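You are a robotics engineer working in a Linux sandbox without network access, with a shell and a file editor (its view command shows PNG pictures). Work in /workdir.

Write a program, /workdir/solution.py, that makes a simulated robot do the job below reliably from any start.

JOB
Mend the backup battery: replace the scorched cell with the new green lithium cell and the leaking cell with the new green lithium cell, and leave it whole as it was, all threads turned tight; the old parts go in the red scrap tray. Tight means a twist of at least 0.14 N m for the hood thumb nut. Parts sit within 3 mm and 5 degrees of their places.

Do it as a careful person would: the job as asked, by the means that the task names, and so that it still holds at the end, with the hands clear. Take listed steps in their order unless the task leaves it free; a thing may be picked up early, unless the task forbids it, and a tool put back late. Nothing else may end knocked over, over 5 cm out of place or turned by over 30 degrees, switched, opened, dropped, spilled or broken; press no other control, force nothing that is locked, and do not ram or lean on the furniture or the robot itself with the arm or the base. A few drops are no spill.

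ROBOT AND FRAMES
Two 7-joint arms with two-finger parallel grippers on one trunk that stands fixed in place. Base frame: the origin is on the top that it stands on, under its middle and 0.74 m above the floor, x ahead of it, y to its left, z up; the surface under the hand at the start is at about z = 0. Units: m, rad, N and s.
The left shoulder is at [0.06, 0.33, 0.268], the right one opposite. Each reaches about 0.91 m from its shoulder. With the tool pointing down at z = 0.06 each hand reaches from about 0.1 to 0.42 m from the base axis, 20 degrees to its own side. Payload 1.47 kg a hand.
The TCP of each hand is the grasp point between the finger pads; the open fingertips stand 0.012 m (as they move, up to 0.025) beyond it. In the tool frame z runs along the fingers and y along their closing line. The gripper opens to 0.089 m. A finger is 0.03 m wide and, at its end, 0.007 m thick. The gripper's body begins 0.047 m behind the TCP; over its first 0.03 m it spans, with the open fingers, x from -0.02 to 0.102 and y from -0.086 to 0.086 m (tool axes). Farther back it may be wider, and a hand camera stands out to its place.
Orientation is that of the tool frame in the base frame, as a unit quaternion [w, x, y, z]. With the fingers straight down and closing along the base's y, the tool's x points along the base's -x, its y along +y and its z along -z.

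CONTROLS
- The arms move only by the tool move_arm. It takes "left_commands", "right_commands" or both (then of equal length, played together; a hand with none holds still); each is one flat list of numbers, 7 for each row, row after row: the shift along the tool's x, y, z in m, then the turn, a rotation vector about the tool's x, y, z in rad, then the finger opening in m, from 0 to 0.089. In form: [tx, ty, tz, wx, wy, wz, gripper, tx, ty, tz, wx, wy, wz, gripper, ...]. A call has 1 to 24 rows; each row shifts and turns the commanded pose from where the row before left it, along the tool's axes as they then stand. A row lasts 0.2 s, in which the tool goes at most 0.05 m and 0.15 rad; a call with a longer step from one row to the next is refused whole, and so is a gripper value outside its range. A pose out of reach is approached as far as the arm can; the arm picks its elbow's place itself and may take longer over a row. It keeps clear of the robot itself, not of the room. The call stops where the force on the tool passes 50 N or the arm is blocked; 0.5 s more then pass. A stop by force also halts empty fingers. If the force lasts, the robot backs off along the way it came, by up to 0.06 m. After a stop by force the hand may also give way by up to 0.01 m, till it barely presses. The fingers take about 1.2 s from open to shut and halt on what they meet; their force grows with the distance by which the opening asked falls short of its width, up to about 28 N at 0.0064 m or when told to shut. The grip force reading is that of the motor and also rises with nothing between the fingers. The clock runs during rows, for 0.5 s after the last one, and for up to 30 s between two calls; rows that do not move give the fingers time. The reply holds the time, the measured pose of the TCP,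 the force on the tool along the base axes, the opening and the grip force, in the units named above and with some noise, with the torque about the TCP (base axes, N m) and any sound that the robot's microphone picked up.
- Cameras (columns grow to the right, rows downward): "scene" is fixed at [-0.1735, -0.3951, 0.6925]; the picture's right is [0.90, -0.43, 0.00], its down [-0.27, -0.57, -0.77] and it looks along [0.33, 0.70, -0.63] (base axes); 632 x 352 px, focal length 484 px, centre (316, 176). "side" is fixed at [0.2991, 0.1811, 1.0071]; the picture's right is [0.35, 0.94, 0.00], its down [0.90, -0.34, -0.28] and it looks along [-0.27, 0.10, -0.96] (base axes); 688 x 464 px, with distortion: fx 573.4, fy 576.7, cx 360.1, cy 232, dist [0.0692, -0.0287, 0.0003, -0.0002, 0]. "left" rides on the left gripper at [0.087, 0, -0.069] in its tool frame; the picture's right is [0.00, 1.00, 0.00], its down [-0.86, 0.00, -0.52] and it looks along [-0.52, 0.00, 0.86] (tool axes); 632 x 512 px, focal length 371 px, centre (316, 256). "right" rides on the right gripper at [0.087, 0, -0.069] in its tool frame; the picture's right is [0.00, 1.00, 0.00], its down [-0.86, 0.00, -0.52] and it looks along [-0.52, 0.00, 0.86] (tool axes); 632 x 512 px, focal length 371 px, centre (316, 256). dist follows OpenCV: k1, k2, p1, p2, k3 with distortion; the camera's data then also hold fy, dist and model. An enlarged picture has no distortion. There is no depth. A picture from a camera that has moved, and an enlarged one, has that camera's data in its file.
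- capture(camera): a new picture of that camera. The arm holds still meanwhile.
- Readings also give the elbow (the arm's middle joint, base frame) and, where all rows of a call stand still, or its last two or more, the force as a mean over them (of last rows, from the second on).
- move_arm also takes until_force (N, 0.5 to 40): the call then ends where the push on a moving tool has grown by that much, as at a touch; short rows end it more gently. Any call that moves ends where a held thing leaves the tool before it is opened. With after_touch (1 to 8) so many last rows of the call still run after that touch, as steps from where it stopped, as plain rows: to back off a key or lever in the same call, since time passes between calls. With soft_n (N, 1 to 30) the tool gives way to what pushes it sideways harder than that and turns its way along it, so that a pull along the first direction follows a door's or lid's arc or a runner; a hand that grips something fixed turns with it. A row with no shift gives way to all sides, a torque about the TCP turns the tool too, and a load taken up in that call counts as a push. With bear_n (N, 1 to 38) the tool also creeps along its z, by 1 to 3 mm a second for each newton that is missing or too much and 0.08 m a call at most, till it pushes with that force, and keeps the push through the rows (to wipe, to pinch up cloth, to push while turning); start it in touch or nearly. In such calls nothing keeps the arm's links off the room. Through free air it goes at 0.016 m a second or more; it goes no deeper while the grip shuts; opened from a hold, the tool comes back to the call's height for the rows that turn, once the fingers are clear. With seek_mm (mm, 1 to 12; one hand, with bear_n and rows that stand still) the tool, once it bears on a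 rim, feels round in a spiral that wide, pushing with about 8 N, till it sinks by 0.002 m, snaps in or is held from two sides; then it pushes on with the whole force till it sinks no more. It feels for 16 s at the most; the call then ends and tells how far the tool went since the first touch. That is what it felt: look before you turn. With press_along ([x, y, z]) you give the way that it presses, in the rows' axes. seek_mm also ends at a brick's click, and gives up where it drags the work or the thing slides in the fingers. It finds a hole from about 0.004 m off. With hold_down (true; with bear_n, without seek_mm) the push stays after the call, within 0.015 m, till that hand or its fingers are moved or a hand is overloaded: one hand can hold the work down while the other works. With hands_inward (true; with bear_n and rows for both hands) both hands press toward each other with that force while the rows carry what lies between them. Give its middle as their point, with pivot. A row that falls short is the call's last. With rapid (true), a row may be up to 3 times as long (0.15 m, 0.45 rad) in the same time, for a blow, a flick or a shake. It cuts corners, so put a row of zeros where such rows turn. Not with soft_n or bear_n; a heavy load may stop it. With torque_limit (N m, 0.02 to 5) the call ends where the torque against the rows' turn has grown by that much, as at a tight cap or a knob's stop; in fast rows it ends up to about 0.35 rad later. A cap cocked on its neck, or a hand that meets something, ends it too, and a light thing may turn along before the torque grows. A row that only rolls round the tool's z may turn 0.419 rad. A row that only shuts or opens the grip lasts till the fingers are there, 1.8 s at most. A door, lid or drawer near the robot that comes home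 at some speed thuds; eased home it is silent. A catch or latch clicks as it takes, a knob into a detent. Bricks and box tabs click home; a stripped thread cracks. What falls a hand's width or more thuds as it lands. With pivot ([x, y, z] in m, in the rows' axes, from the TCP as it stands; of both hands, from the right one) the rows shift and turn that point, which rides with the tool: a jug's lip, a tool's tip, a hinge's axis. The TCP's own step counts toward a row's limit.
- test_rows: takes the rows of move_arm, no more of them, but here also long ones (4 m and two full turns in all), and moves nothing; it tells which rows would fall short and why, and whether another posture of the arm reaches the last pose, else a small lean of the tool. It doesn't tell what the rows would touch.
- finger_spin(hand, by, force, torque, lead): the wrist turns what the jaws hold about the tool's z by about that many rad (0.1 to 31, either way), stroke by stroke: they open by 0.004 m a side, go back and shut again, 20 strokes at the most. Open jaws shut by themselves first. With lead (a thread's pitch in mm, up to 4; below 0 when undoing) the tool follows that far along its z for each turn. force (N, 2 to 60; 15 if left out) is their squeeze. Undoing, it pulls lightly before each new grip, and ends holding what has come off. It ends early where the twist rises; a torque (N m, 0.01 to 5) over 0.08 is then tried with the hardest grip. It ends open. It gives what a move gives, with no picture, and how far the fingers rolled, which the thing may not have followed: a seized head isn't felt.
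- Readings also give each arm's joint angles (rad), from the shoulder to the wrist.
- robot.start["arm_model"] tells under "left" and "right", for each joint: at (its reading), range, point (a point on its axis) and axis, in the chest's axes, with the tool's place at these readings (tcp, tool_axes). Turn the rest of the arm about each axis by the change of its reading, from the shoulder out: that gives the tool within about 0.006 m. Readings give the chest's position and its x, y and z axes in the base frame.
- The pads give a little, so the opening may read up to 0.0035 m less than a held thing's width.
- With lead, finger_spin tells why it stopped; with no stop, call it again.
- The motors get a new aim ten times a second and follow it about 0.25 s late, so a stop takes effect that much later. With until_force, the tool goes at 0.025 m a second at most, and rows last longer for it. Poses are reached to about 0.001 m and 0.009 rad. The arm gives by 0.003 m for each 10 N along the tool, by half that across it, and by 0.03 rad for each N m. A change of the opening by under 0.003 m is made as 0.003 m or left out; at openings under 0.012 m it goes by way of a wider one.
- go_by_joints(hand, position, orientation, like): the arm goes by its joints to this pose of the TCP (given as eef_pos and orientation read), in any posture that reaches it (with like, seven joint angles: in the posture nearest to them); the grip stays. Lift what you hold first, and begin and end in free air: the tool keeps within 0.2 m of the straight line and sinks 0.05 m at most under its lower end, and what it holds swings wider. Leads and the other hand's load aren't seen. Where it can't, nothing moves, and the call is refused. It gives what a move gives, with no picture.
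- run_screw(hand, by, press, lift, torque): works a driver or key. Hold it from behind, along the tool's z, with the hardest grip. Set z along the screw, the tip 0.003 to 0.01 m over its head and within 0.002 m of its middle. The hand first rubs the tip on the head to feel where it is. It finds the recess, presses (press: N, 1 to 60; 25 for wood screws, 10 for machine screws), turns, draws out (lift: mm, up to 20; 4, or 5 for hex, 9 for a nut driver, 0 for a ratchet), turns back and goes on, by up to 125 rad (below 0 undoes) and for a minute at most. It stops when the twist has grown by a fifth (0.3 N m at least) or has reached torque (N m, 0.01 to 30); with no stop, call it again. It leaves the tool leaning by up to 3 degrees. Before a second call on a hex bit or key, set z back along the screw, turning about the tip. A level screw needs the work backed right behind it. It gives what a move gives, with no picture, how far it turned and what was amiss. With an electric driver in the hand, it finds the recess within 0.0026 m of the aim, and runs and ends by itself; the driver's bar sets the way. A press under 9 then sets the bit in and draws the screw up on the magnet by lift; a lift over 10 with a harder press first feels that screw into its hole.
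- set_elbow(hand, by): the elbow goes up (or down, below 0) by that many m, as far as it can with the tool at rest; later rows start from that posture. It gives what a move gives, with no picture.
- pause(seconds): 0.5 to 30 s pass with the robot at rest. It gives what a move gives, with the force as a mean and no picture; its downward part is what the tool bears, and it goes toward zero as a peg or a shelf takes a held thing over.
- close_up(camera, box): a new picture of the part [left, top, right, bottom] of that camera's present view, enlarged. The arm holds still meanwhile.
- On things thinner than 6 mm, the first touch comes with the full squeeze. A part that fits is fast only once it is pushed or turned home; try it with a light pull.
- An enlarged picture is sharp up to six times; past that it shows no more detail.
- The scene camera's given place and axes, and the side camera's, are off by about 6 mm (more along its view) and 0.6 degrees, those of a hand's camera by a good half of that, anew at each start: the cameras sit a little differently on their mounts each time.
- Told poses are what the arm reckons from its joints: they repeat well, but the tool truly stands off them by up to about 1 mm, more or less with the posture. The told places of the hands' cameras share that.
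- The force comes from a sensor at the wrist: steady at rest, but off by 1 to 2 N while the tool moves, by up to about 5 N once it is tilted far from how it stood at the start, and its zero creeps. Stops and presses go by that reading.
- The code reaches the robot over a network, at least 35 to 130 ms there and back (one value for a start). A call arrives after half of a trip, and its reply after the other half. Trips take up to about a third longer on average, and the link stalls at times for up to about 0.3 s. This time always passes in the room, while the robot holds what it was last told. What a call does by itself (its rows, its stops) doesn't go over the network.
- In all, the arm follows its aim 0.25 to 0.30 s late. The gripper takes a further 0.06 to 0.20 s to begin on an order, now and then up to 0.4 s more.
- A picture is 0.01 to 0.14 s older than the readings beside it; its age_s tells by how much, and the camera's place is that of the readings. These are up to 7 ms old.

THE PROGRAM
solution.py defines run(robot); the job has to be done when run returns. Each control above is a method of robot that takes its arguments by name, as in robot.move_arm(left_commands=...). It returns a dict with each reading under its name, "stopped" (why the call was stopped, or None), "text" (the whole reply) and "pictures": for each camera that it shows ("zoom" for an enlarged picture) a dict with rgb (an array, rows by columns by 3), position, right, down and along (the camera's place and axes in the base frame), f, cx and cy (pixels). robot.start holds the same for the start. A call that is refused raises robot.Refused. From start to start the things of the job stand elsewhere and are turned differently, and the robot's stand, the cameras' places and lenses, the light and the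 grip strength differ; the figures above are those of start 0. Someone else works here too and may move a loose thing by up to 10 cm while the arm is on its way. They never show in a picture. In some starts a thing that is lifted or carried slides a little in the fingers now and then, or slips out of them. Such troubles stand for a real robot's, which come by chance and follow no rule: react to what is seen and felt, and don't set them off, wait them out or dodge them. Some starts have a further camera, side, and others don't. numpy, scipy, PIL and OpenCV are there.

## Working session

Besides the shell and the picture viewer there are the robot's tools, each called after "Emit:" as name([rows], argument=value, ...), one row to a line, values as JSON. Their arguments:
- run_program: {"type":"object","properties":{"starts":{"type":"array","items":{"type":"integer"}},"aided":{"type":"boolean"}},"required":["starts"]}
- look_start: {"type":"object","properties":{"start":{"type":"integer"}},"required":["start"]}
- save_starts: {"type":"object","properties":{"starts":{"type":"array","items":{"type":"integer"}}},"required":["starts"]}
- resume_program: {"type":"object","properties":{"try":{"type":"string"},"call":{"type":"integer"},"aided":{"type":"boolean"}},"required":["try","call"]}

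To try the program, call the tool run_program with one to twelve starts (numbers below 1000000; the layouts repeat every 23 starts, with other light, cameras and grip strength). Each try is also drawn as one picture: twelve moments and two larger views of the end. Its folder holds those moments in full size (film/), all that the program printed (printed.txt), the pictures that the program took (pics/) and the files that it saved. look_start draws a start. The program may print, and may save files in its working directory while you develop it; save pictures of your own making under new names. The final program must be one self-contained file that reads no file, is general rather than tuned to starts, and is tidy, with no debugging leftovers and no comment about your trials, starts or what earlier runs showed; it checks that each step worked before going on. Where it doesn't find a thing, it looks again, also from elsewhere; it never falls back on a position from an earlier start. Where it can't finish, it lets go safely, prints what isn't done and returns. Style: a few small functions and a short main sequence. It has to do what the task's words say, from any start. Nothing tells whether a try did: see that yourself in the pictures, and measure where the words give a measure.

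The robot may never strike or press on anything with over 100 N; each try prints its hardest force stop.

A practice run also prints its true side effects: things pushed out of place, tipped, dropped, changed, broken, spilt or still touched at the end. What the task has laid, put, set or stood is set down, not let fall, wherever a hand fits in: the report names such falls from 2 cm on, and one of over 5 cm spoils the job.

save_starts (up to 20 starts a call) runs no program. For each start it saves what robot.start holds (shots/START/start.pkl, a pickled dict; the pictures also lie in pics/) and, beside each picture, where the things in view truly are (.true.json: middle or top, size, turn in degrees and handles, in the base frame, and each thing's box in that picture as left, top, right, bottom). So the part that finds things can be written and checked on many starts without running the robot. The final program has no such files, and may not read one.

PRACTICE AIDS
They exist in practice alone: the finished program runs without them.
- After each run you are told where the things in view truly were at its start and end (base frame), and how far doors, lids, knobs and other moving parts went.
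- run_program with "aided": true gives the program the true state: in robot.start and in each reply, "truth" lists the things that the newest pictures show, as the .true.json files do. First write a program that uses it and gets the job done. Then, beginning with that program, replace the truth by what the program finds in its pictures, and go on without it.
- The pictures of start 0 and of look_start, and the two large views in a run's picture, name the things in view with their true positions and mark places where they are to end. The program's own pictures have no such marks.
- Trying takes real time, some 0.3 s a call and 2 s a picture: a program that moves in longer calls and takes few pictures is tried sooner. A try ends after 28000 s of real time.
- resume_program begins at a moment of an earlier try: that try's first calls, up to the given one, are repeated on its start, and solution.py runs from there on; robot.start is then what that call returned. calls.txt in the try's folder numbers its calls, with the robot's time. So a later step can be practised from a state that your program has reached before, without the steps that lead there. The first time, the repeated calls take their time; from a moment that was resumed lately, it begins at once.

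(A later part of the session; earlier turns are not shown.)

```bash
cd /workdir && cat src/d_work.py
```

```text
SURVEY = [(0.25, 0.52, -70), (0.30, 0.28, -90), (0.28, 0.05, -110), (0.30, -0.15, -180), (0.40, 0.02, -180),
          (0.45, 0.26, -180), (0.36, 0.50, -180), (0.29, 0.36, -260), (0.28, 0.12, -270), (0.26, -0.12, -270)]
PAD, SPARE, EYE = 0.014, 0.016, np.array([0.087, 0, -0.069])
# Grips of a lying cell or nut: the hand's yaw against its top end, the tilt, the distance from that end and an offset.
RAISING_GRIPS = {"cell": [(0, -0.96, 0.025, 0), (np.pi, 0.44, 0.025, 0), (0, -0.84, 0.015, 0), (np.pi, 0.44, 0.013, 0)],
                 "nut": [(0, -0.96, 0.0045, 0), (np.pi, 0.44, 0.0045, -0.008)]}


def lying_grasp(part, pose, yaw, tilt, along, offset, roll=0.0):
    tool = tool_pose(apply(pose, np.array([0, 0, -along])), np.arctan2(pose[1, 2], pose[0, 2]) + yaw, tilt)
    return part.tool_at(pose, inv(tool @ shift(offset, 0, -PAD)) @ pose @ turn(z=roll))


def lying_grasps(part, pose):
    """Grasps from which a round part can be stood up; then those that only bring it to a better place."""
    def strain(tool):
        off_middle, too_near = radius(tool[:3, 3], part.middle(pose)[:2]), max(0, 0.22 - radius(wrist(tool)))
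        return tool[2, 2] + 5 * (off_middle + too_near) + 0.03 * awkwardness(tool) + abs(tool[2, 1])

    alongs, offsets = (np.arange(0.002, 0.065, 0.0075), [0]) if part.cell else ([0.0045], (0, 0.006, -0.006, 0.012, -0.012))
    sides = itertools.product((0, np.pi), (0, 0.13, -0.13, 0.28, -0.28, 0.44, -0.5), alongs, offsets, (0, 0.18, -0.18))
    ends = itertools.product((np.pi / 2, -np.pi / 2), (0, 0.14, -0.14, 0.28, -0.28, 0.44, -0.6, -0.8, -0.96),
                             [-part.centre[2]], (0, 0.01, -0.01))
    raising, sides, ends = ([lying_grasp(part, pose, *grip) for grip in grips]
                            for grips in (RAISING_GRIPS[part.shape], sides, ends))
    return raising + sorted(sides, key=strain) + sorted(ends, key=strain)


def grasps(part, pose):
    """Tool poses that hold the part at that pose, the plainest first."""
    if part.round and abs(pose[2, 2]) < 0.97:
        return lying_grasps(part, pose)
    top, edge = pose @ shift(z=part.hold), 0.02 if part.kind == "battery" else 0.006
    ways = [(0, 0), (0, 1), (0, -1), (0.26, 0), (0.52, 0), (0.52, 1), (-0.52, -1), (-0.26, 0), (0.13, 0), (-0.13, 0)]
    if part.kind == "nut":
        ways += [*itertools.product((0, 0.13, -0.13), (2, -2)), (0.26, 2), (-0.26, -2), (0.52, 2)]
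    if pose[2, 2] < 0:
        ways, top = [(-0.96, 0), (0.44, -1.3)] * part.round + ways, pose @ shift(z=max(part.low[2], -0.012)) @ turn(x=np.pi)
    groups = [spins(top, 24 if part.round and not (part.cell and part.mounted) else 2)]
    if part.kind == "board" and pose[2, 2] > 0:
        groups += [spins(top @ other, 2) for other in (shift(z=0.002) @ turn(z=np.pi / 2), shift(STUD), shift(-STUD))]
    elif part.entry and not part.round:
        groups += [spins(top @ shift(along), 2) for along in (0.035, -0.035, 0.07, -0.07)]
    holds = [tool_pose((0, 0, 0), 0, tilt) @ shift(off * edge, 0, -PAD) for tilt, off in ways]
    return [part.tool_at(pose, inv(tool) @ pose) for frames in groups for hold in holds
            for tool in sorted((frame @ hold for frame in frames), key=awkwardness)]


class Worker:
    """The left arm with its camera, at work on the bench."""

    def __init__(self, robot):
        self.robot, self.arm, self.right, self.bench = robot, Arm(robot, "left"), Arm(robot, "right"), Bench()
        self.held = self.grip = self.wood = self.free_force = None
        self.margin, self.beyond_reach = 0.004, []

    def load(self):
        return apply(self.grip, self.held.body) if self.held else np.zeros((0, 3))

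    def hand(self):
        """Points on the hand, with the room that it needs to let go."""
        return hand_points(self.held.span(self.grip) + SPARE if self.held else self.arm.opening)

    def lack(self, poses):
        """How much higher the hand and its load have to be to pass at each of these poses; tall things are passed closely."""
        points = np.vstack([self.hand(), self.load()])
        wide, close = (self.bench.overlap(points, poses, margin, self.held) for margin in (0.024, 0.008))
        return np.maximum(0, np.where(wide < Room.TALL, wide, close) + 0.012)

    def has_room(self, poses, part, margin):
        """Whether the hand fits at each of these poses, where the fingers may be round that part."""
        return (awkwardness(poses) < MOST_ROLL) & (self.bench.overlap(self.hand(), poses, margin, part) <= 0)

    def grazes_column(self, poses):
        """Whether the load would come too near the arm's column; the arm keeps only its hand clear of it."""
        load = self.load()
        gaps = [radius(apply(pose, load)).min(initial=1) for pose in (self.arm.aim, *poses)]
        return min(gaps) < min(0.068 if self.held is self.bench.battery else 0.085, gaps[0] - 0.003)

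    def path(self, goal, part=None):
        """A clear way to the goal, or None; a load is carried as low as can be."""
        failed = any(abs(goal - pose).max() < 0.02 for pose in self.beyond_reach)
        if failed or not self.has_room(goal[None], part or self.held, self.margin)[0]:
            return None
        low, high = sorted((self.arm.aim[2, 3], goal[2, 3]))
        for height in (low, high) if self.held and high - low > 0.02 else (high,):
            level = route(self.arm.aim, goal, height)[:-1]
            poses = [shift(z=lift) @ pose for lift, pose in zip(maximum_filter1d(self.lack(level), 3), level)] + [goal]
            if max(pose[2, 3] for pose in poses) < 0.45 and not self.grazes_column(poses) and self.arm.reaches(poses):
                return poses
        return None

    def check_hold(self):
        if self.arm.read("gripper_width") < 0.006:
            raise Trouble(f"the {self.held.kind} has left the fingers")

    def follow(self, poses, pace=None, **limits):
        stop = self.arm.move(poses, pace or (0.02 if self.held else 0.045), **limits)
        if self.held:
            self.bench.update(self.held, self.arm.pose() @ self.grip)
            self.check_hold()
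        if stop == "out of reach":
            self.beyond_reach.append(poses[-1])
        if stop:
            raise Trouble(f"the arm stopped: {stop.split(';')[0]}")
        if len(poses) > 1:
            self.arm.straighten()

    def rise(self, height):
        """Goes straight up, or a little outward if the arm's column is in the way."""
        goal = shift(z=height) @ self.arm.aim
        blocked = radius(goal[:3, 3]) < 0.16 and not self.arm.reaches([goal])
        self.follow([outward(goal, 0.3 * height * blocked)], pace=0.01, until_force=12)

    def approach(self, goal, part=None):
        poses = self.path(goal, part)
        if poses is None:
            raise Trouble("there is no clear way down")
        self.follow(poses[:-1])

    def descend(self, goal, part=None):
        self.approach(goal, part)
        if radius(goal[:3, 3]) < 0.195 and goal[2, 3] < 0.1 and goal[2, 2] < -0.99:
            self.arm.swing_aside()
        self.follow([goal], pace=0.01, until_force=4)
        self.free_force = self.arm.felt()
        note("   arrived", to_step(inv(goal) @ self.arm.pose()) * 1000)

    def picture(self, *hidden):
        fingers = finger_boxes(self.arm.read("gripper_width"))
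        hidden = [apply(self.arm.pose(), points) for points in [*fingers, *hidden] if len(points)]
        return self.robot.capture(camera="left")["pictures"]["left"], hidden

    def view(self, *hidden):
        picture, hidden = self.picture(*hidden)
        return View(picture, self.wood, hidden)

    def views_from(self, spots, count):
        views = []
        for spot in spots:
            poses = self.path(spot) if len(views) < count else None
            if poses:
                self.follow(poses)
                views.append(self.view(self.load()))
        return views

    def hidden(self, part, spot):
        """The share of a part that the fingers and their load would hide from the camera there."""
        rays = [points - EYE for points in (apply(inv(spot) @ part.pose, self.bench.marks(part)[:, :3]),
                                            np.vstack([*finger_boxes(self.arm.read("gripper_width")), self.load()]))]
        sights, blocked = (ray / norm(ray, axis=1, keepdims=True) for ray in rays)
        return np.mean((sights @ blocked.T).max(1) > np.cos(0.035))

    def locate(self, part, goal):
        """Looks at a part from two low places beside the goal and refines its pose."""
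        asides = (0.09, 0.13, 0.06) if self.held and not self.held.round else (0.05, 0.1, 0.01)
        level = [goal @ shift(y=side * aside) for aside in asides for side in (1, -1)]
        if part.fallen():
            level = sorted(spins(tool_pose(part.middle(part.pose) + (0, 0, 0.02), 0), 5), key=awkwardness)[:4] + level
        spots = [(shift(z=lift + more) @ spot, lift + more + 0.045 * (i // 2)) for more in (0, 0.06)
                 for i, (spot, lift) in enumerate(zip(level, np.maximum(0.04, self.lack(level))))]
        spots.sort(key=lambda spot: spot[1] + 0.25 * self.hidden(part, spot[0]))
        views = self.views_from([spot for spot, _ in spots], 2 + (len(level) > 6))
        self.bench.check(part, views)
        return views

    def survey(self):
        """Looks over the whole bench; the first time it also calibrates the camera."""
        self.arm.unfold()
        self.arm.fingers(WIDE)
        pictures = []
        for x, y, yaw in SURVEY + rng.uniform(-1, 1, (len(SURVEY), 3)) * (0.015, 0.015, 10):
            poses = route(self.arm.aim, tool_pose((x, y, HIGH), np.radians(yaw)), max(HIGH, self.arm.aim[2, 3]))
            if self.arm.reaches(poses):
                self.follow(poses)
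                pictures.append(self.picture())
        self.wood = wood_colour(pictures)
        views = [View(picture, self.wood, hidden) for picture, hidden in pictures]
        if not View.calibrated:
            self.bench.take_stock(views, [self.bench.battery])
            nuts = sorted((nut.pose[:3, 3] for nut in self.bench.nuts), key=radius, reverse=True)
            views += self.views_from([tool_pose((*nut[:2], z), bearing(nut) - roll * np.pi / 2) for nut in nuts
                                      for z, roll in ((0.22, 3), (0.22, 2), (0.22, 1), (0.14, 1), (0.14, 2), (0.14, 3))], 6)
            self.bench.update(self.bench.battery, calibrate(views, nuts))
            self.bench.check(self.bench.battery, views[-3:])
        self.bench.take_stock(views, self.bench.parts)

    def choose(self, part, wanted=lambda tool: True):
        """The first grasp of a part that is in reach, with the fingers set for it, narrowly if need be; or None."""
        if part.pose is None:
            raise Trouble(f"the {part.kind} is not to be seen")
        for (spare, self.margin), tool in itertools.product(((SPARE, 0.004), (SPARE / 2, 0.0)), grasps(part, part.pose)):
            self.arm.opening = part.span(inv(tool) @ part.pose) + spare
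            if wanted(tool) and self.path(tool, part):
                self.arm.fingers(self.arm.opening)
                return tool
        return None

    def shut_on(self, part):
        if not -0.004 < self.arm.fingers(0.0) - part.span(inv(self.arm.aim) @ part.pose) < 0.002:
            part.lost = True
            raise Trouble(f"the fingers missed the {part.kind}")

    def take(self, part):
        """Shuts the fingers, which centres the part between them, and lifts it clear."""
        self.shut_on(part)
        self.held, self.grip = part, inv(self.arm.pose()) @ part.pose
        if abs(self.grip[1, 2]) < 0.7:
            askew, step = np.arctan2(-self.grip[1, 0], self.grip[1, 1]), np.pi if part.round else np.pi / 2
            self.grip = self.grip @ turn(z=askew - step * round(askew / step))
        self.grip[1, 3] -= part.middle(self.grip)[1]
        if part.mounted:
            self.draw_out()
        else:
            self.rise(0.012)

    def draw_out(self):
        """Lifts the held part off the battery, unless it proves to be fast there."""
        part, low = self.held, self.arm.aim
        part.mounted = False
        self.rise(0.012 + part.entry)
        if (self.free_force - self.arm.felt())[2] > 2.5:
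            self.follow([low], pace=0.002)
            self.held, part.mounted = None, True
            raise Trouble(f"the {part.kind} is fast on the battery")

    def reach(self, part, tool):
        """Brings the open fingers round a part and looks whether it is still there."""
        self.descend(tool, part)
        view, sight = self.view(), np.linspace(apply(tool, EYE), part.pose[:3, 3], 30)
        quality = fit(self.bench.marks(part), [view], part.pose, part.spread(part.pose, 0.002, 0.001, 0.02))[1]
        note("   between", quality)
        in_view = part.mounted or not part.fallen() and self.bench.overlap(sight, [np.eye(4)], 0.004, part)[0] <= 0
        if quality < (0.28 if part.pose[2, 2] > 0.7 else 0.2) and in_view:
            raise Trouble(f"the {part.kind} is not between the fingers")
        return view

    def pick(self, part, wanted=lambda tool: True):
        def grasp():
            tool = self.choose(part, wanted)
            if tool is None:
                raise OutOfReach(f"the {part.kind} is out of reach")
            return tool

        views = self.locate(part, grasp())
        views.append(self.reach(part, grasp()))
        if part.fallen() and part.kind == "nut":
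            axis = part.pose[:3, 2]
            self.bench.check(part, views)
            if axis @ part.pose[:3, 2] < 0:
                self.rise(0.04)
                self.reach(part, grasp())
        self.take(part)

    def check_grip(self):
        """Looks whether the held part has slid along or down in the fingers, and allows for it."""
        tool, views, marks = self.arm.pose(), [self.view()], self.bench.marks(self.held)
        axes = abs(self.grip[:3, :3]).T
        fits = [fit(marks, views, tool @ self.grip, np.r_[axes @ (along, 0.0008, down), axes @ (0, 0.01, 0.005)], 1500)
                for along, down in ((0.0015, 0.0015), (0.01 + self.held.high[0] / 2, 0.0015), (0.0015, 0.02))]
        pose, quality = max(fits, key=lambda found: found[1])
        note("   grip", self.held.kind, fits[0][1], quality, tool[:3, :3].T @ (pose - tool @ self.grip)[:3, 3] * 1000)
        slid = quality > max(fits[0][1] + 0.05, 0.3)
        if slid:
            self.grip = inv(tool) @ pose
            note("   SLID")
        return slid

    def lower(self, z, force):
        """Goes straight down towards that height until a touch; returns how far above it the hand is."""
        self.arm.move([shift(z=z - 0.01 - self.arm.aim[2, 3]) @ self.arm.aim], pace=0.002, until_force=force)
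        self.check_hold()
        note("   lower", True, (self.arm.pose()[2, 3] - z) * 1000)
        return self.arm.pose()[2, 3] - z

    def let_go(self, rise=0.04):
        part, self.held = self.held, None
        self.arm.fingers(part.span(self.grip) + SPARE)
        self.rise(rise)

    def put(self, goal, seated=False):
        """Lowers the held part to the goal, feeling its way into a seat, lets go and looks at it."""
        part, tool = self.held, self.held.tool_at(goal, self.grip)
        slack = 0.0045 if seated else 0.022 if part.lost else 0.009
        self.descend(shift(z=0.006 + part.entry if seated else 0.003 + slack) @ tool)
        short = self.lower(tool[2, 3], 4)
        for feel in (False, True, False, True):
            if seated and short > slack:
                if feel and self.check_grip():
                    tool = part.tool_at(goal, self.grip)
                elif feel:
                    self.arm.send([np.zeros(6)] * 3, 1.0, bear_n=5, seek_mm=3, press_along=(-self.arm.aim[2, :3]).tolist())
                short = self.lower(tool[2, 3], 6)
        if short > slack:
            if seated:
                self.draw_out()
            raise Trouble(f"the {part.kind} does not go down")
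        landed = goal.copy()
        landed[:2, 3] = (self.arm.pose() @ self.grip)[:2, 3]
        self.bench.update(part, landed)
        part.mounted = seated
        self.let_go()
        if seated:
            self.locate(part, tool)
        else:
            self.bench.check(part, [self.view()])

    def options(self, goals, grips, margin):
        """Goals for the held part that are in reach with each of these grips; of the later ones few are tried."""
        goals = np.reshape(goals, (-1, 4, 4))
        for grip in grips:
            goals = goals[self.has_room(self.held.tool_at(goals, grip), self.held, margin)]
        picks = {int(len(goals) ** power) - 1 for power in np.linspace(0, 1, 40)}
        return (goal for i, goal in enumerate(goals)
                if i in picks and all(self.path(self.held.tool_at(goal, grip)) for grip in grips))

    def reachable(self, *choices, margin=0.004):
        """The first goal in reach, if need be from higher up. A choice holds goals, and grips that should follow."""
        for look_ahead in (True, True, False):
            for goals, *later in choices:
                for goal in self.options(goals, [self.grip, *later * look_ahead], margin):
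                    return goal
            self.arm.unfold()
        raise Trouble(f"there is no place for the {self.held.kind}")

    def park(self, wanted=lambda goal: True):
        """Sets the held part down on a free spot: upright, or else so that it can be turned further next."""
        part = self.held
        self.check_grip()
        choices = [[list(filter(wanted, self.bench.free_poses(part, part.upright, self.grip)))]]
        for rest in [part.lying] * part.round + [part.flipped] * (not part.cell):
            for rest, way in itertools.product(spins(rest, 2), RAISING_GRIPS.get(part.shape, [])[:2] or [None]):
                later = inv(lying_grasp(part, rest, *way)) @ rest if way else self.grip
                goals = self.bench.free_poses(part, rest, self.grip)
                choices.append([[goal for goal in goals if radius(wrist(goal @ inv(later))) > 0.26], later])
        goal = self.reachable(*choices, margin=0.012)
        self.approach(part.tool_at(goal, self.grip))
        self.check_grip()
        self.put(goal)
```

```bash
cd /workdir && cat src/c_room.py
```

```text
# The parts, each in its own frame: origin in the middle of its top, x along its length.
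STUD, NUT_TOP, SOCKETS, PITCH, THREAD = 0.074, 0.107, (-0.045, -0.015, 0.015, 0.045), 0.0008, 0.005
NUT = np.vstack([circle(0.0109, count=32), circle(0.0024, count=32), circle(0.007, colour="brass", count=12),
                 bands(0.0109, [0, -0.009], count=24), bands(0.0105, [-0.0045], "brass"), walls(0.0109, 0, -0.009),
                 beneath(circle(0.0109, -0.009, count=32), circle(0.0058, -0.013, count=12), circle(0.0024, -0.013, count=32),
                         circle(0.0085, -0.009, "brass", count=12))])
HOOD = np.vstack([rectangle(0.176, 0.052), pair(circle(0.003, count=10), STUD), rectangle(0.168, 0.044, colour="grey"),
                  beneath(rectangle(0.176, 0.052, -0.023), pair(circle(0.003, -0.002, count=10), STUD),
                          rectangle(0.14, 0.02, -0.002, "grey"))])
BOARD = np.vstack([rectangle(0.168, 0.038), pair(circle(0.005, 0.0144, count=16), STUD),
                   rectangle(0.16, 0.032, colour="red"), circle(0.006, 0.012, "dark", count=8),
                   beneath(rectangle(0.168, 0.038, -0.0016), rectangle(0.16, 0.032, -0.0016, "red"),
                           *(pair(circle(0.004, -0.002, count=12), x) for x in SOCKETS[2:]))])
CELL_TOP = np.vstack([circle(0.0072, -0.0006), circle(0.0036, count=12)])
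CELL = np.vstack([CELL_TOP, walls(0.0092, -0.001, -0.065), bands(0.0092, [-0.0008, -0.065])])
PLUS_END = np.vstack([bands(0.0092, [-0.003, -0.0085]), bands(0.0092, [-0.0018], "green"), bands(0.0092, [-0.0058], "black")])
NEW_CELL = np.vstack([CELL, PLUS_END, bands(0.0092, [-0.012, -0.028, -0.044, -0.061], "green")])
OLD_CELL = np.vstack([CELL, circle(0.0082, -0.0008, "green", count=12),
                      bands(0.0092, [-0.005, -0.02, -0.04, -0.06], "not wood")])
BASE = np.vstack([rectangle(0.176, 0.064, 0.008), rectangle(0.168, 0.058, 0.008, "dark")])
STUDS = pair(np.vstack([walls(0.0025, NUT_TOP, 0.095), circle(0.0023, NUT_TOP, count=10)]), STUD)
TRAY = np.vstack([rectangle(0.11, 0.13), rectangle(0.09, 0.11, -0.01, "red")])
HOLDER = np.vstack([rectangle(0.1, 0.06, -0.014), pair(circle(0.0125, count=16), 0.024), rectangle(0.09, 0.03, -0.014, "dark")])


def block(length, width, bottom, top=0.0):
    return box((-length / 2, -width / 2, bottom), (length / 2, width / 2, top), 0.004)


# kind: marks, body, height of the grip, width between the fingers, depth to which it is threaded on or in
KINDS = {
    "nut": (NUT, [block(0.02, 0.02, -0.013)], 0.0005, 0.022, 0.008),
    "hood": (HOOD, [block(0.176, 0.052, -0.023)], -0.009, 0.052, 0.016),
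    "board": (BOARD, [block(0.168, 0.038, -0.003), block(0.16, 0.02, 0, 0.015)], 0.0135, 0.022, 0.031),
    "new cell": (NEW_CELL, [block(0.016, 0.016, -0.065)], -0.011, 0.0184, 0.017),
    "old cell": (OLD_CELL, [block(0.016, 0.016, -0.065)], -0.011, 0.0184, 0.017),
    "battery": (BASE, [block(0.176, 0.064, 0, 0.008), block(0.12, 0.028, 0, 0.027), STUDS[:, :3]], 0.085, 0.052, 0),
    "tray": (TRAY, [block(0.11, 0.13, -0.026, -0.022), TRAY[TRAY[:, 10] < 0, :3]], 0, 0, 0),
    "holder": (HOLDER, [block(0.1, 0.06, -0.02, -0.014), block(0.072, 0.024, -0.02)], 0, 0, 0),
}


class Part:
    """A thing of the job. Its seat is its pose in the battery, if it has one."""

    def __init__(self, kind, seat=None):
        self.kind, self.seat, self.mounted, self.lost = kind, seat, seat is not None, False
        self.pose = self.last = None
        self.marks, body, self.hold, self.width, self.entry = KINDS[kind]
        self.body = np.vstack(body)
        self.low, self.high = self.body.min(0), self.body.max(0)
        self.shape = kind.split()[-1]
        self.round, self.cell = self.shape in ("nut", "cell"), self.shape == "cell"
        self.centre, self.upright = (self.low + self.high) / 2, shift(z=-self.low[2])
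        self.flipped = shift(z=self.high[2]) @ turn(y=np.pi)
        self.lying = shift(-self.centre[2], 0, self.width / 2) @ turn(y=np.pi / 2)
        self.rests = [self.upright] + {"cell": [shift(z=0.071), self.lying, self.lying], "nut": [self.lying, self.flipped],
                                       "hood": [self.flipped], "board": [self.flipped]}.get(self.shape, [])

    def lose(self):
        self.pose, self.last, self.lost = None, self.pose, True

    def fallen(self):
        return self.lost and self.entry > 0 and not self.mounted

    def middle(self, pose):
        return apply(pose, self.centre)

    def span(self, grip):
        """The width between the fingers in this grip: a part may also be held by its ends, its edges or a spacer."""
        size = self.high - self.low
        if abs(grip[1, 2]) > 0.7:
            return size[2]
        if grip[2, 2] > 0 and not self.round:
            return size[1]
        return 0.01 if self.kind == "board" and abs(inv(grip)[0, 3]) > 0.05 else self.width

    def tool_at(self, pose, grip):
        """The tool's pose with the part held there, raised a little if the hand would touch the bench."""
        tool = pose @ inv(grip)
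        lowest = (tool[..., 2, :3] @ hand_corners(self.span(grip)).T).min(-1) + tool[..., 2, 3]
        tool[..., 2, 3] += np.clip(0.002 - lowest, 0, 0.017)
        return tool

    def covers(self, point, margin=0.0):
        inside = apply(inv(self.pose), point)
        return (inside > self.low - margin).all() and (inside < self.high + margin).all()

    def spread(self, pose, sideways, upward, turning):
        """The search range in the part's own axes, for a part that rests on something level."""
        level = abs(pose[2, :3])
        return np.r_[sideways + level * (upward - sideways), level * turning * (not self.round or level[2] < 0.5)]

    def tumbled(self, views, pose):
        """A part that fell may lie at a slant or the other way up; takes such a pose where it fits clearly better."""
        def refit(guess, spread):
            found, quality = fit(marks, views, guess, spread, 2000)
            note("   tumbled?", quality, found[:3, 2], apply(found, marks[:, :3])[:, 2].min() * 1000)
            return found, quality + 20 * min(0, apply(found, marks[:, :3])[:, 2].min() + 0.001)

        marks, slant = moved(self.marks, *-self.centre), 1.6 if self.shape == "nut" else 0.5
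        pose, best = pose @ shift(*self.centre), -1
        for flip in (0,) if self.cell else (0, np.pi):
            level = refit(pose @ turn(x=flip), self.spread(pose, 0.006, 0.014, 0.1))
            for (other, quality), gain in ((level, 0), (refit(level[0], (0.006, 0.006, 0.006, slant, slant, 0.1)), 0.04)):
                if quality > best + gain + 0.008 * flip:
                    pose, best = other, quality
        return pose @ shift(*-self.centre), best


def grow(image, size):
    return cv2.dilate(image, cv2.getStructuringElement(cv2.MORPH_ELLIPSE, (2 * round(size) + 1,) * 2))


class Room:
    """Heights over the bench: space is free wherever a camera has seen bare wood through it, or low blue cloth."""
    CORNER, STEP, SHAPE, TALL = np.array([-0.1, -0.5]), 0.004, (190, 310), 0.3
    GRID = np.stack(np.indices(SHAPE), -1) * STEP + CORNER

    def __init__(self, views):
        self.heights, self.soft = np.full(self.SHAPE, self.TALL, np.float32), np.zeros(self.SHAPE, bool)
        for view in views:
            ground = cv2.morphologyEx(np.dstack([view.shows("wood"), view.shows("blue")]), cv2.MORPH_OPEN, np.ones((5, 5)))
            for z in np.arange(0, min(self.TALL, view.told[2, 3] - 0.05), 0.008):
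                pixels = view.project(np.dstack([self.GRID, np.full(self.SHAPE, z)])).astype(np.float32)
                wood, cloth = np.moveaxis(cv2.remap(ground, pixels, None, cv2.INTER_NEAREST) > 0, 2, 0)
                self.heights[(wood | cloth & (z > 0.045)) & (self.heights > z)] = z
                self.soft |= cloth & (0 < z < 0.02)
        self.heights = cv2.morphologyEx(self.heights, cv2.MORPH_CLOSE, np.ones((3, 3)))
        column = radius(self.GRID) < 0.085
        self.heights[column] = np.minimum(self.heights[column], 0.012)
        self.heights[-4:] = self.heights[radius(self.GRID, MAST) < 0.03] = 1.0

    def cells(self, points):
        index = np.round((points[..., :2] - self.CORNER) / self.STEP).astype(int).clip(0, np.subtract(self.SHAPE, 1))
        return index[..., 0], index[..., 1]

    def stamp(self, points, heights):
        np.maximum.at(heights, self.cells(points), points[:, 2])
        return heights

    def footprint(self, points, margin):
        return grow(self.stamp(points + (0, 0, 1), 0 * self.heights), margin / self.STEP) > 0

    def agreement(self, points, known, least):
        """Near 1 where these points fill a bump of the map that has bare wood or known parts round it."""
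        around = self.footprint(points, 0.012) & ~self.footprint(points, 0.004)
        bare = (self.heights == 0) | self.footprint(known, 0.008)
        return (grow(self.heights, 2)[self.cells(points)] > 0).mean() * (least + (1 - least) * bare[around].mean())

    def search(self, part, marks, views, earlier, allowed):
        """Likely poses of a part that rests on the bench, or on something if it was lost; best first."""
        places = self.GRID[(self.heights > 0) & (self.heights < 0.2) & (radius(self.GRID) < 0.62)]
        poses = np.tile(np.eye(4), (100000 if part.lost else 50000, 1, 1))
        poses[:, :3, :3] = Rotation.from_rotvec(np.outer(rng.uniform(0, 2 * np.pi, len(poses)), UP)).as_matrix()
        poses[:, :2, 3] = rng.choice(places, len(poses)) + rng.uniform(-0.002, 0.002, (len(poses), 2))
        poses[50000:, 2, 3] = rng.uniform(0, self.heights[self.cells(poses[50000:, :3, 3])])
        poses = poses @ rng.choice(part.rests, len(poses))
        colours = marks[marks[:, 10] >= 0]
        poses = poses[best_of(colours[::len(colours) // 24], views, poses, 4000, earlier)]
        seeds = []
        for pose in poses[best_of(marks, views, poses, 1000, earlier)]:
            if len(seeds) < 10 and allowed(pose) and all(norm(pose[:3, 3] - seed[:3, 3]) > 0.015 for seed in seeds):
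                seeds.append(pose)
        return seeds


class Bench:
    """What is known of the things on the bench."""

    def __init__(self):
        self.battery, self.tray, self.holder = Part("battery"), Part("tray"), Part("holder")
        self.nuts = [Part("nut", shift(x, 0, NUT_TOP)) for x in (-STUD, STUD)]
        self.hood, self.board = Part("hood", shift(z=0.094)), Part("board", shift(z=0.0766))
        self.cells = [Part("old cell", shift(x, 0, 0.075)) for x in SOCKETS]
        self.spares = [Part("new cell"), Part("new cell")]
        self.parts = [self.battery, self.tray, self.holder, self.hood, self.board, *self.nuts, *self.spares, *self.cells]
        self.room = self.home = self.first_views = None

    def others(self, part):
        """The parts of known place, without this one and what is mounted on it."""
        return [other for other in self.parts
                if other.pose is not None and other is not part and not (other.mounted and part is self.battery)]

    def bodies(self, without):
        return np.vstack([np.zeros((1, 3)), *(apply(part.pose, part.body) for part in self.others(without))])

    def heights(self, without, margin=0.0):
        return grow(self.room.stamp(self.bodies(without), self.room.heights.copy()), margin / Room.STEP)

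    def marks(self, part):
        if part is not self.battery:
            return part.marks
        nuts = [nut for nut in self.nuts if nut.mounted]
        covers = [cover for cover in (self.hood, self.board) if cover.mounted][:1]
        cells = [cell for cell in self.cells + self.spares if cell.mounted and not covers]
        return np.vstack([BASE, *[STUDS] * (2 - len(nuts)), *(moved(top.marks, *top.seat[:3, 3]) for top in nuts + covers),
                          *(moved(CELL_TOP, *cell.seat[:3, 3]) for cell in cells)])

    def update(self, part, pose):
        part.pose = pose
        for other in self.parts:
            if other.mounted and part is self.battery:
                other.pose = pose @ other.seat

    def overlap(self, points, poses, margin, without):
        """How far the points would have to rise to be clear, at each of these poses."""
        heights, placed = self.heights(without, margin), (apply(pose, points) for pose in poses)
        return np.array([(heights[self.room.cells(there)] - there[:, 2]).max() for there in placed])

    def free_poses(self, part, rest, grip):
        """Poses of a held part on the bare bench, the near, roomy and handy ones first."""
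        if not -0.35 > (rest @ inv(grip))[2, 2] or abs((rest @ inv(grip))[2, 1]) > 0.1:
            return []
        bare = self.heights(part) == 0
        for lying in (other for other in self.others(part) if other.pose[2, 2] < 0.7):
            bare &= ~self.room.footprint(apply(lying.pose, lying.body), 0.03)
        clear = cv2.distanceTransform(np.uint8(bare), cv2.DIST_L2, 3) * Room.STEP
        spots = Room.GRID[::3, ::3][(clear[::3, ::3] > 0.03) & (abs(radius(Room.GRID[::3, ::3]) - 0.33) < 0.13)]
        poses = np.array([shift(*spot) @ frame @ rest for frame in spins(turn(z=yaw_of(part.pose)), 16) for spot in spots])
        outline = box(part.low, part.high, 0.02) @ poses[:, :3, :3].swapaxes(1, 2) + poses[:, None, :3, 3]
        room = clear[self.room.cells(outline)].min(1)
        roll = awkwardness(poses @ inv(grip))
        cost = (norm(poses[:, :2, 3] - part.pose[:2, 3], axis=1) - 5 * np.minimum(room, 0.04) + 0.03 * roll
                + 2 * np.maximum(abs(radius(poses[:, :3, 3]) - 0.31) - 0.07, 0))
        return [poses[i] for i in np.argsort(cost) if room[i] > 0.012 and roll[i] < MOST_ROLL]

    def confirm(self, part, views, least, reach=0.008):
        """Refines a part's pose; tells whether it is still about where it was."""
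        spread = part.spread(part.pose, reach, 0.002 if len(views) > 1 else 0.0005, 12 * reach)
        pose, quality = fit(self.marks(part), views, part.pose, spread)
        if quality < 0.65 and part in (self.hood, self.board) and not part.mounted:
            slid = fit(part.marks, views, pose, spread * (13, 0.5, 1, 0.3, 0.3, 0.3), 2000)
            pose, quality = slid if slid[1] > quality + 0.05 else (pose, quality)
        part.lost |= bool(0.3 < quality < 0.5 and part.entry and not part.cell and not part.mounted)
        if len(views) > 1 and part.fallen():
            pose, quality = part.tumbled(views, pose)
        if part.kind == "new cell" and pose[2, 2] < 0.5 and len(views) > 1:
            other = pose @ shift(z=-0.0325) @ turn(x=np.pi) @ shift(z=0.0325)
            other = fit(part.marks, views, other, part.spread(other, 0.012, 0.002, 0.1))[0]
            here, there = score(PLUS_END, views, np.array([pose, other]))
            note("polarity", here, there)
            pose = other if there > max(here, 0.3) else pose
        note("confirm", part.kind, quality, (pose - part.pose)[:3, 3] * 1000, pose[:3, 3], np.degrees(yaw_of(pose)))
        if not part.round and not part.mounted and radius(pose[:3, 3], part.pose[:2, 3]) > 0.003:
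            least += 0.17
        if quality > least:
            self.update(part, pose)
        return quality > least

    def find(self, part, views, earlier, least):
        """Searches the bench for a part; with earlier views, only among what has changed since."""
        def allowed(pose):
            solid = [other for other in self.others(part) if other.round or not (other is self.holder or part.fallen())]
            return not any(other.covers(part.middle(pose), 0.003 + 0.004 * part.lost + 0.009 * (other.kind == part.kind == "nut"))
                           for other in solid)

        def merit(pose):
            agreement = self.room.agreement(apply(pose, part.body), known, 1 if earlier else 0.1 + 0.3 * part.lost)
            return novelty(marks, views, earlier, pose[None])[0] * agreement * allowed(pose)

        marks, reach, known = self.marks(part), 0.01 if part.round else 0.016, self.bodies(part)
        leaning = np.array([0, 0, 0.008, 0.3, 0.2, 0]) * (part.fallen() and not part.round)
        poses = [fit(marks, views, seed, np.maximum(part.spread(seed, reach, 0.003, 0.3), leaning), 300)[0]
                 for seed in self.room.search(part, marks, views, earlier, allowed)]
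        pose = max(poses, key=merit, default=None)
        note("find", part.kind, *["(%.0f %.0f %.0f up%.1f: %.2f)" % (*part.middle(p) * 1000, p[2, 2], merit(p)) for p in sorted(poses, key=merit)[::-1]])
        if poses and merit(pose) > least:
            reverse = part.last is not None and pose[:3, 0] @ part.last[:3, 0] < 0
            self.update(part, pose @ turn(z=np.pi * reverse))
            self.confirm(part, views, 0.28)

    def check(self, part, views):
        """Refines the pose of a part from close views; it has to be where it is expected."""
        if not views or (part.mounted and not self.confirm(self.battery, views, 0.25)):
            raise Trouble("the battery is not where it was")
        if not self.confirm(part, views, 0.25 if part is self.battery else 0.33):
            part.mounted = False
            raise Trouble(f"the {part.kind} is not where it should be")

    def seated(self, part):
        return part.mounted and norm((part.pose - self.battery.pose @ part.seat)[:3, 3]) < 0.003

    def check_seat(self, part, views):
        """Looks whether a part that seems loose sits on the battery after all."""
        seat = self.battery.pose @ part.seat
        pose, quality = fit(part.marks, views, seat, part.spread(seat, 0.006, 0.006, 0.05))
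        note("in seat?", part.kind, quality, (pose - seat)[:3, 3] * 1000)
        if quality > 0.4:
            part.pose, part.mounted = pose, True

    def take_stock(self, views, parts):
        """Maps the bench anew and finds those of the parts that are loose."""
        self.room = Room(views)
        for part in parts:
            if part.seat is not None and not part.mounted and self.battery.pose is not None:
                self.check_seat(part, views)
        loose = [part for part in parts if not part.mounted]
        for part in loose:
            if part.pose is not None and not self.confirm(part, views, 0.42 if part.fallen() else 0.33):
                part.lose()
        for part in loose:
            for earlier, least in [(self.first_views, 0.17)] * part.lost + [((), 0.28 + 0.05 * part.lost)]:
                if part.pose is None:
                    self.find(part, views, earlier, least)
            if self.battery.pose is None:
                raise Trouble("the battery is not to be seen")
        for part in filter(Part.fallen, self.others(None)):
            near = self.room.soft & self.room.footprint(apply(part.pose, part.body), 0.04)
            self.room.heights[near] = np.minimum(self.room.heights[near], 0.001)
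        self.room.heights[self.room.footprint(self.bodies(None), 0.012)] = 0
        self.first_views = self.first_views or views[:10]
```

```bash
cd /workdir && cat src/a_motion.py; cat dev/stub.sh; cat dev/build.py; cat /tmp/t413.py; cat dev/fake.py
```

```text
import contextlib
import functools
import itertools

import cv2
import numpy as np
from scipy.ndimage import maximum_filter1d
from scipy.optimize import least_squares
from scipy.spatial import ConvexHull
from scipy.spatial.transform import Rotation

SHOULDER, MAST = np.array([0.06, 0.33]), np.zeros(2)
ROOMY = 0.20
WIDE, HIGH, MOST_ROLL = 0.089, 0.34, 2.65
DOWN = np.diag([-1.0, 1.0, -1.0, 1.0])
inv, norm = np.linalg.inv, np.linalg.norm


class Trouble(Exception):
    """A step did not work."""


class OutOfReach(Trouble):
    """The hand cannot get at a part."""


def shift(x=0.0, y=0.0, z=0.0):
    pose = np.eye(4)
    pose[:3, 3] = x, y, z
    return pose


def turn(x=0.0, y=0.0, z=0.0):
    pose = np.eye(4)
    pose[:3, :3] = Rotation.from_rotvec([x, y, z]).as_matrix()
    return pose


def from_step(step):
    return shift(*step[:3]) @ turn(*step[3:6])


def to_step(pose):
    return np.r_[pose[:3, 3], Rotation.from_matrix(pose[:3, :3]).as_rotvec()]


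def apply(pose, points):
    return points @ pose[:3, :3].T + pose[:3, 3]


def yaw_of(pose):
    return np.arctan2(-pose[..., 0, 1], pose[..., 1, 1])


def tool_pose(position, yaw, tilt=0.0):
    """Fingers down, camera looking along yaw; a positive tilt lowers the camera's side."""
    return shift(*position) @ turn(z=yaw) @ turn(y=-tilt) @ DOWN


def bearing(point):
    return np.arctan2(point[..., 1] - SHOULDER[1], point[..., 0] - SHOULDER[0])


def radius(point, centre=SHOULDER):
    return norm(point[..., :2] - centre, axis=-1)


def outward(pose, distance):
    """The pose moved away from the arm's column."""
    return shift(*(pose[:2, 3] - SHOULDER) * max(0, distance) / radius(pose[:3, 3])) @ pose


def wrist(pose):
    return pose[..., :3, 3] - 0.3 * pose[..., :3, 2]


def wrist_roll(pose):
    """The hand's yaw against the arm's bearing; the wrist cannot pass through zero."""
    return (bearing(wrist(pose)) - yaw_of(pose)) % (2 * np.pi)


def awkwardness(pose):
    """How far the wrist is rolled from its middle; far more where it comes too near the arm's column."""
    too_near = radius(wrist(pose)) < 0.12 + 0.18 * norm(pose[..., :2, 2], axis=-1)
    return abs(wrist_roll(pose) - np.pi) + 10 * too_near


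def spins(pose, count):
    return [pose @ turn(z=2 * np.pi * k / count) for k in range(count)]


def route(start, goal, height):
    """Poses up to that height, round the mast and the arm's column, and down to the goal."""
    def keep_off(point, ends, room):
        for centre in (MAST, SHOULDER):
            least = min(room, *(radius(np.array(ends), centre) + 3 * length * np.array([t, 1 - t])))
            point = centre + (point - centre) * max(1, least / radius(point, centre))
        return point

    wrists, tips = [wrist(start)[:2], wrist(goal)[:2]], [start[:2, 3], goal[:2, 3]]
    leans = [turn(z=-yaw_of(pose)) @ shift(*-pose[:3, 3]) @ pose for pose in (start, goal)]
    lean, length = to_step(inv(leans[0]) @ leans[1]), norm(wrists[1] - wrists[0])
    count = int(max(length / 0.05, abs(wrist_roll(goal) - wrist_roll(start)) / 0.5, norm(lean) / 0.3)) + 1
    poses = []
    for t in np.linspace(0, 1, count + 1):
        point = keep_off((1 - t) * wrists[0] + t * wrists[1], wrists, ROOMY)
        yaw = bearing(point) - (1 - t) * wrist_roll(start) - t * wrist_roll(goal)
        attitude = turn(z=yaw) @ leans[0] @ from_step(t * lean)
        poses.append(shift(*keep_off(point - wrist(attitude)[:2], tips, 0.16), height) @ attitude)
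    return poses + [goal]


class Arm:
    """Moves one arm to absolute poses and keeps track of its commanded pose."""

    def __init__(self, robot, side):
        self.robot, self.side, self.reply = robot, side, robot.start
        self.aim, self.opening = self.pose(), WIDE

    def read(self, name):
        return np.array(self.reply[f"{self.side}_{name}"])

    def pose(self):
        w, x, y, z = self.read("orientation")
        return from_step(np.r_[self.read("eef_pos"), Rotation.from_quat([x, y, z, w]).as_rotvec()])

    def commands(self, steps):
        return {f"{self.side}_commands": [float(v) for step in steps for v in (*step, self.opening)]}

    def send(self, steps, trust=0.0, **limits):
        """Plays rows; returns why they stopped, or None."""
        for first in range(0, len(steps), 24):
            self.reply = self.robot.move_arm(**self.commands(steps[first:first + 24]), **limits)
            for step in steps[first:first + 24]:
                self.aim = self.aim @ from_step(step)
            miss = to_step(inv(self.aim) @ self.pose())
            if self.reply["stopped"] or norm(miss[:3]) > 0.006:
                self.aim = self.pose()
                return self.reply["stopped"] or "out of reach"
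            self.aim = self.aim @ from_step(trust * miss)
        return None

    def move(self, poses, pace=0.045, trust=0.4, **limits):
        steps, here = [], self.aim
        for pose in poses:
            whole = to_step(inv(here) @ pose)
            count = int(max(norm(whole[:3]) / pace, norm(whole[3:]) / 0.14)) + 1
            back = turn(*-whole[3:] / count)[:3, :3]
            steps += [np.r_[np.linalg.matrix_power(back, k) @ whole[:3], whole[3:]] / count for k in range(count)]
            here = pose
        return self.send(steps, trust, **limits)

    def reaches(self, poses):
        steps = [to_step(inv(a) @ b) for a, b in zip([self.aim] + poses, poses)]
        return "every row is in reach" in self.robot.test_rows(**self.commands(steps))["text"]

    def fingers(self, opening):
        self.opening = opening
        self.send([np.zeros(6)])
        return float(self.read("gripper_width"))

    def straighten(self):
        """Brings the elbow back up over the line from the shoulder to the hand."""
        if abs(np.sin(self.read("joint angles")[2])) > 0.5:
            self.reply = self.robot.set_elbow(hand=self.side, by=0.3)

    def take_posture(self, pose, joints):
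        """Goes to the pose in the posture nearest to these angles, if there is a way; needs free air round the hand."""
        x, y, z, w = Rotation.from_matrix(pose[:3, :3]).as_quat().tolist()
        with contextlib.suppress(self.robot.Refused):
            self.reply = self.robot.go_by_joints(hand=self.side, position=pose[:3, 3].tolist(), orientation=[w, x, y, z],
                                                 like=list(map(float, joints)))
            self.aim = self.pose()

    def unfold(self):
        """Goes up, away from the shoulder, and turns a wound-up wrist or a twisted shoulder back."""
        for height, room in ((0.17, 0), (HIGH, 0.18)):
            self.move([outward(shift(z=max(0, height - self.aim[2, 3])) @ self.aim, room - radius(self.aim[:3, 3]))])
        joints, rest = self.read("joint angles"), tool_pose((0.25, 0.45, 0.38), np.pi)
        if abs(joints[6]) > 2.2:
            self.move([self.aim @ turn(z=0.4 * joints[6])])
        if abs(joints[0]) > 2 or abs(joints[2]) > 1.2 or abs(joints[4]) > 2 or joints[5] < 0:
            self.move(route(self.aim, rest, 0.38))
            self.take_posture(rest, [-0.56, -0.8, 0, 2.3, 0, 1.6, -0.56])

    def swing_aside(self):
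        """Leans the elbow to the side on which the folded arm can pass its own column."""
        joints = self.read("joint angles")
        if joints[2] > -0.1:
            self.take_posture(self.aim, joints + (joints[2] + 0.3) * np.array([0.7, 0, -1, 0, -1, 0, 0.7]))

    def felt(self):
        """Mean force and torque at rest."""
        self.send([np.zeros(6)] * 2)
        return np.r_[self.read("contact_force"), self.read("ft_torque")]
#!/bin/bash
# usage: stub.sh ["extra python keyword args"]
cat > /workdir/solution.py <<F
import sys
sys.path.insert(0,'/workdir/dev')
import harness
def run(robot): harness.main(robot,$1)
F
import glob,re,ast
src=open('/workdir/dev/header.txt').read()+''.join(open(f).read() for f in sorted(glob.glob('/workdir/src/*.py')))
src=''.join(l for l in src.splitlines(True) if not re.match(r'\s*note\(',l))
ast.parse(src); assert 'note(' not in src
open('/workdir/solution.py','w').write(src)
print(len(src.splitlines()),'lines; longest',max(map(len,src.splitlines())))
import sys; sys.path.insert(0,'/workdir/dev')
from load import *
note=lambda *a,**k:None
exec(source())
exec(open('/workdir/dev/fake.py').read())
S=shots('058_start413')
for d in S:
    if d['n']>=126:
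        st=d['state']; r=d['reply']; w_,x,y,z=r['left_orientation']
        T=from_step(np.r_[r['left_eef_pos'],Rotation.from_quat([x,y,z,w_]).as_rotvec()])
        tr=[(o['centre'],o.get('tilt'),o.get('yaw')) for o in d['truth'] or [] if 'lithium' in o['name'] and norm(np.array(o['centre'])-T[:3,3])<0.08]
        print(d['n'],desc(T),st['held'],None if st['grip'] is None else (apply(st['grip'],np.array([0,0,-0.0325]))*1000).round(1),st['grip'][:3,2].round(2),'true',[((apply(inv(T),np.array(c))*1000).round(1),t) for c,t,y in tr])
d=[d for d in S if d['n']>=144][0]; st=d['state']; View.mount=st['mount']
b=Bench()
for p,(k,pose,m,seat) in zip(b.parts,st['parts']): p.pose,p.mounted,p.seat=pose,m,seat
b.room=Room([View(s['pic'],st['wood']) for s in S[:16]]); b.room.heights[b.room.footprint(b.bodies(None),0.012)]=0
w=fake(b); w.held=part=b.parts[st['held']]; w.grip=st['grip']
for name,rest in [('up',part.upright)]+[('lying',r) for r in spins(part.lying,2)]:
    t=rest@inv(w.grip); goals=np.array(b.free_poses(part,rest,w.grip)).reshape(-1,4,4)
    print(name,t[2,:4].round(3),len(goals), len(goals) and w.has_room(part.tool_at(goals,w.grip),part,0.012).sum(), (t[2,:3]@hand_corners(part.span(w.grip)).T).min()+t[2,3])
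r=d['reply']; w_,x,y,z=r['left_orientation']; w.arm.aim=from_step(np.r_[r['left_eef_pos'],Rotation.from_quat([x,y,z,w_]).as_rotvec()]); w.arm.q=np.array(r['left_joint angles'])
for rest, way in itertools.product(spins(part.lying, 2), RAISING_GRIPS['cell'][:2]):
    later = inv(lying_grasp(part, rest, *way)) @ rest
    g0=b.free_poses(part, rest, w.grip)
    goals = np.array([goal for goal in g0 if radius(wrist(goal @ inv(later))) > 0.26]).reshape(-1,4,4)
    if not len(goals): print(way,len(g0),0); continue
    a=w.has_room(part.tool_at(goals,w.grip),part,0.012); c=w.has_room(part.tool_at(goals,later),part,0.012)
    print(way,len(g0),len(goals),a.sum(),c.sum(),(a&c).sum())
    for g in goals[a&c][:5]:
        t=part.tool_at(g,w.grip); ps=route(w.arm.aim,t,0.376); print('  ',desc(t),w.grazes_column(ps),w.lack(ps[:-1]).max(), w.path(t) is not None, w.path(part.tool_at(g,later)) is not None)
from ik import *
class FakeArm:
    def __init__(s): s.q=np.array([-0.56,-0.8,0,2.3,0,1.6,-0.56]); s.aim=fk(s.q)[0]; s.opening=0.034; s.tests=0
    def fingers(s,o): s.opening=o
    def unfold(s): print('     unfold'); s.q=np.array([-0.56,-0.8,0,2.3,0,1.6,-0.56]); s.aim=fk(s.q)[0]
    def read(s,n): return s.opening
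    def reaches(s,poses): s.tests+=1; return track(s.q,poses)[1]
    def go(s,poses): s.q,ok=track(s.q,poses); s.aim=poses[-1]; return ok
def fake(b):
    w=Worker.__new__(Worker); w.arm=FakeArm(); w.bench=b; w.held=w.grip=None; w.beyond_reach=[]; w.margin=0.004; return w
def desc(T): return 'p(%.3f %.3f %.3f) r%.2f tilt %.0f w%.2f'%(*T[:3,3],radius(T[:3,3]),np.degrees(np.arcsin(-T[2,0])),radius(wrist(T)))
def raise_cell(w,c):
    for k in range(3):
        if c.pose[2,2]>0.9 and w.choose(c,lambda t:t[2,2]<-0.999) is not None: return True
        tool=w.choose(c)
        if tool is None: print('     no grasp'); return False
        w.arm.go(w.path(tool,c)); print('     grasp',desc(tool),w.arm.q.round(1)); w.held=c; w.grip=inv(tool)@c.pose; w.arm.go([shift(z=0.012)@tool])
        w.check_grip=lambda:0; w.approach=lambda g:0
        def put(goal):
            t=goal@inv(w.grip); w.arm.go(w.path(t)); print('     put  ',desc(t),'up' if goal[2,2]>0.9 else 'lying',w.arm.q.round(1)); c.pose=goal; w.held=None; w.arm.go([shift(z=0.04)@t])
        w.put=put; t0=time.process_time()
        try: w.park()
        except Trouble as e: print('    ',e); w.held=None; return False
        finally: print('      %.1fs'%(time.process_time()-t0),w.arm.tests)
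import time
```

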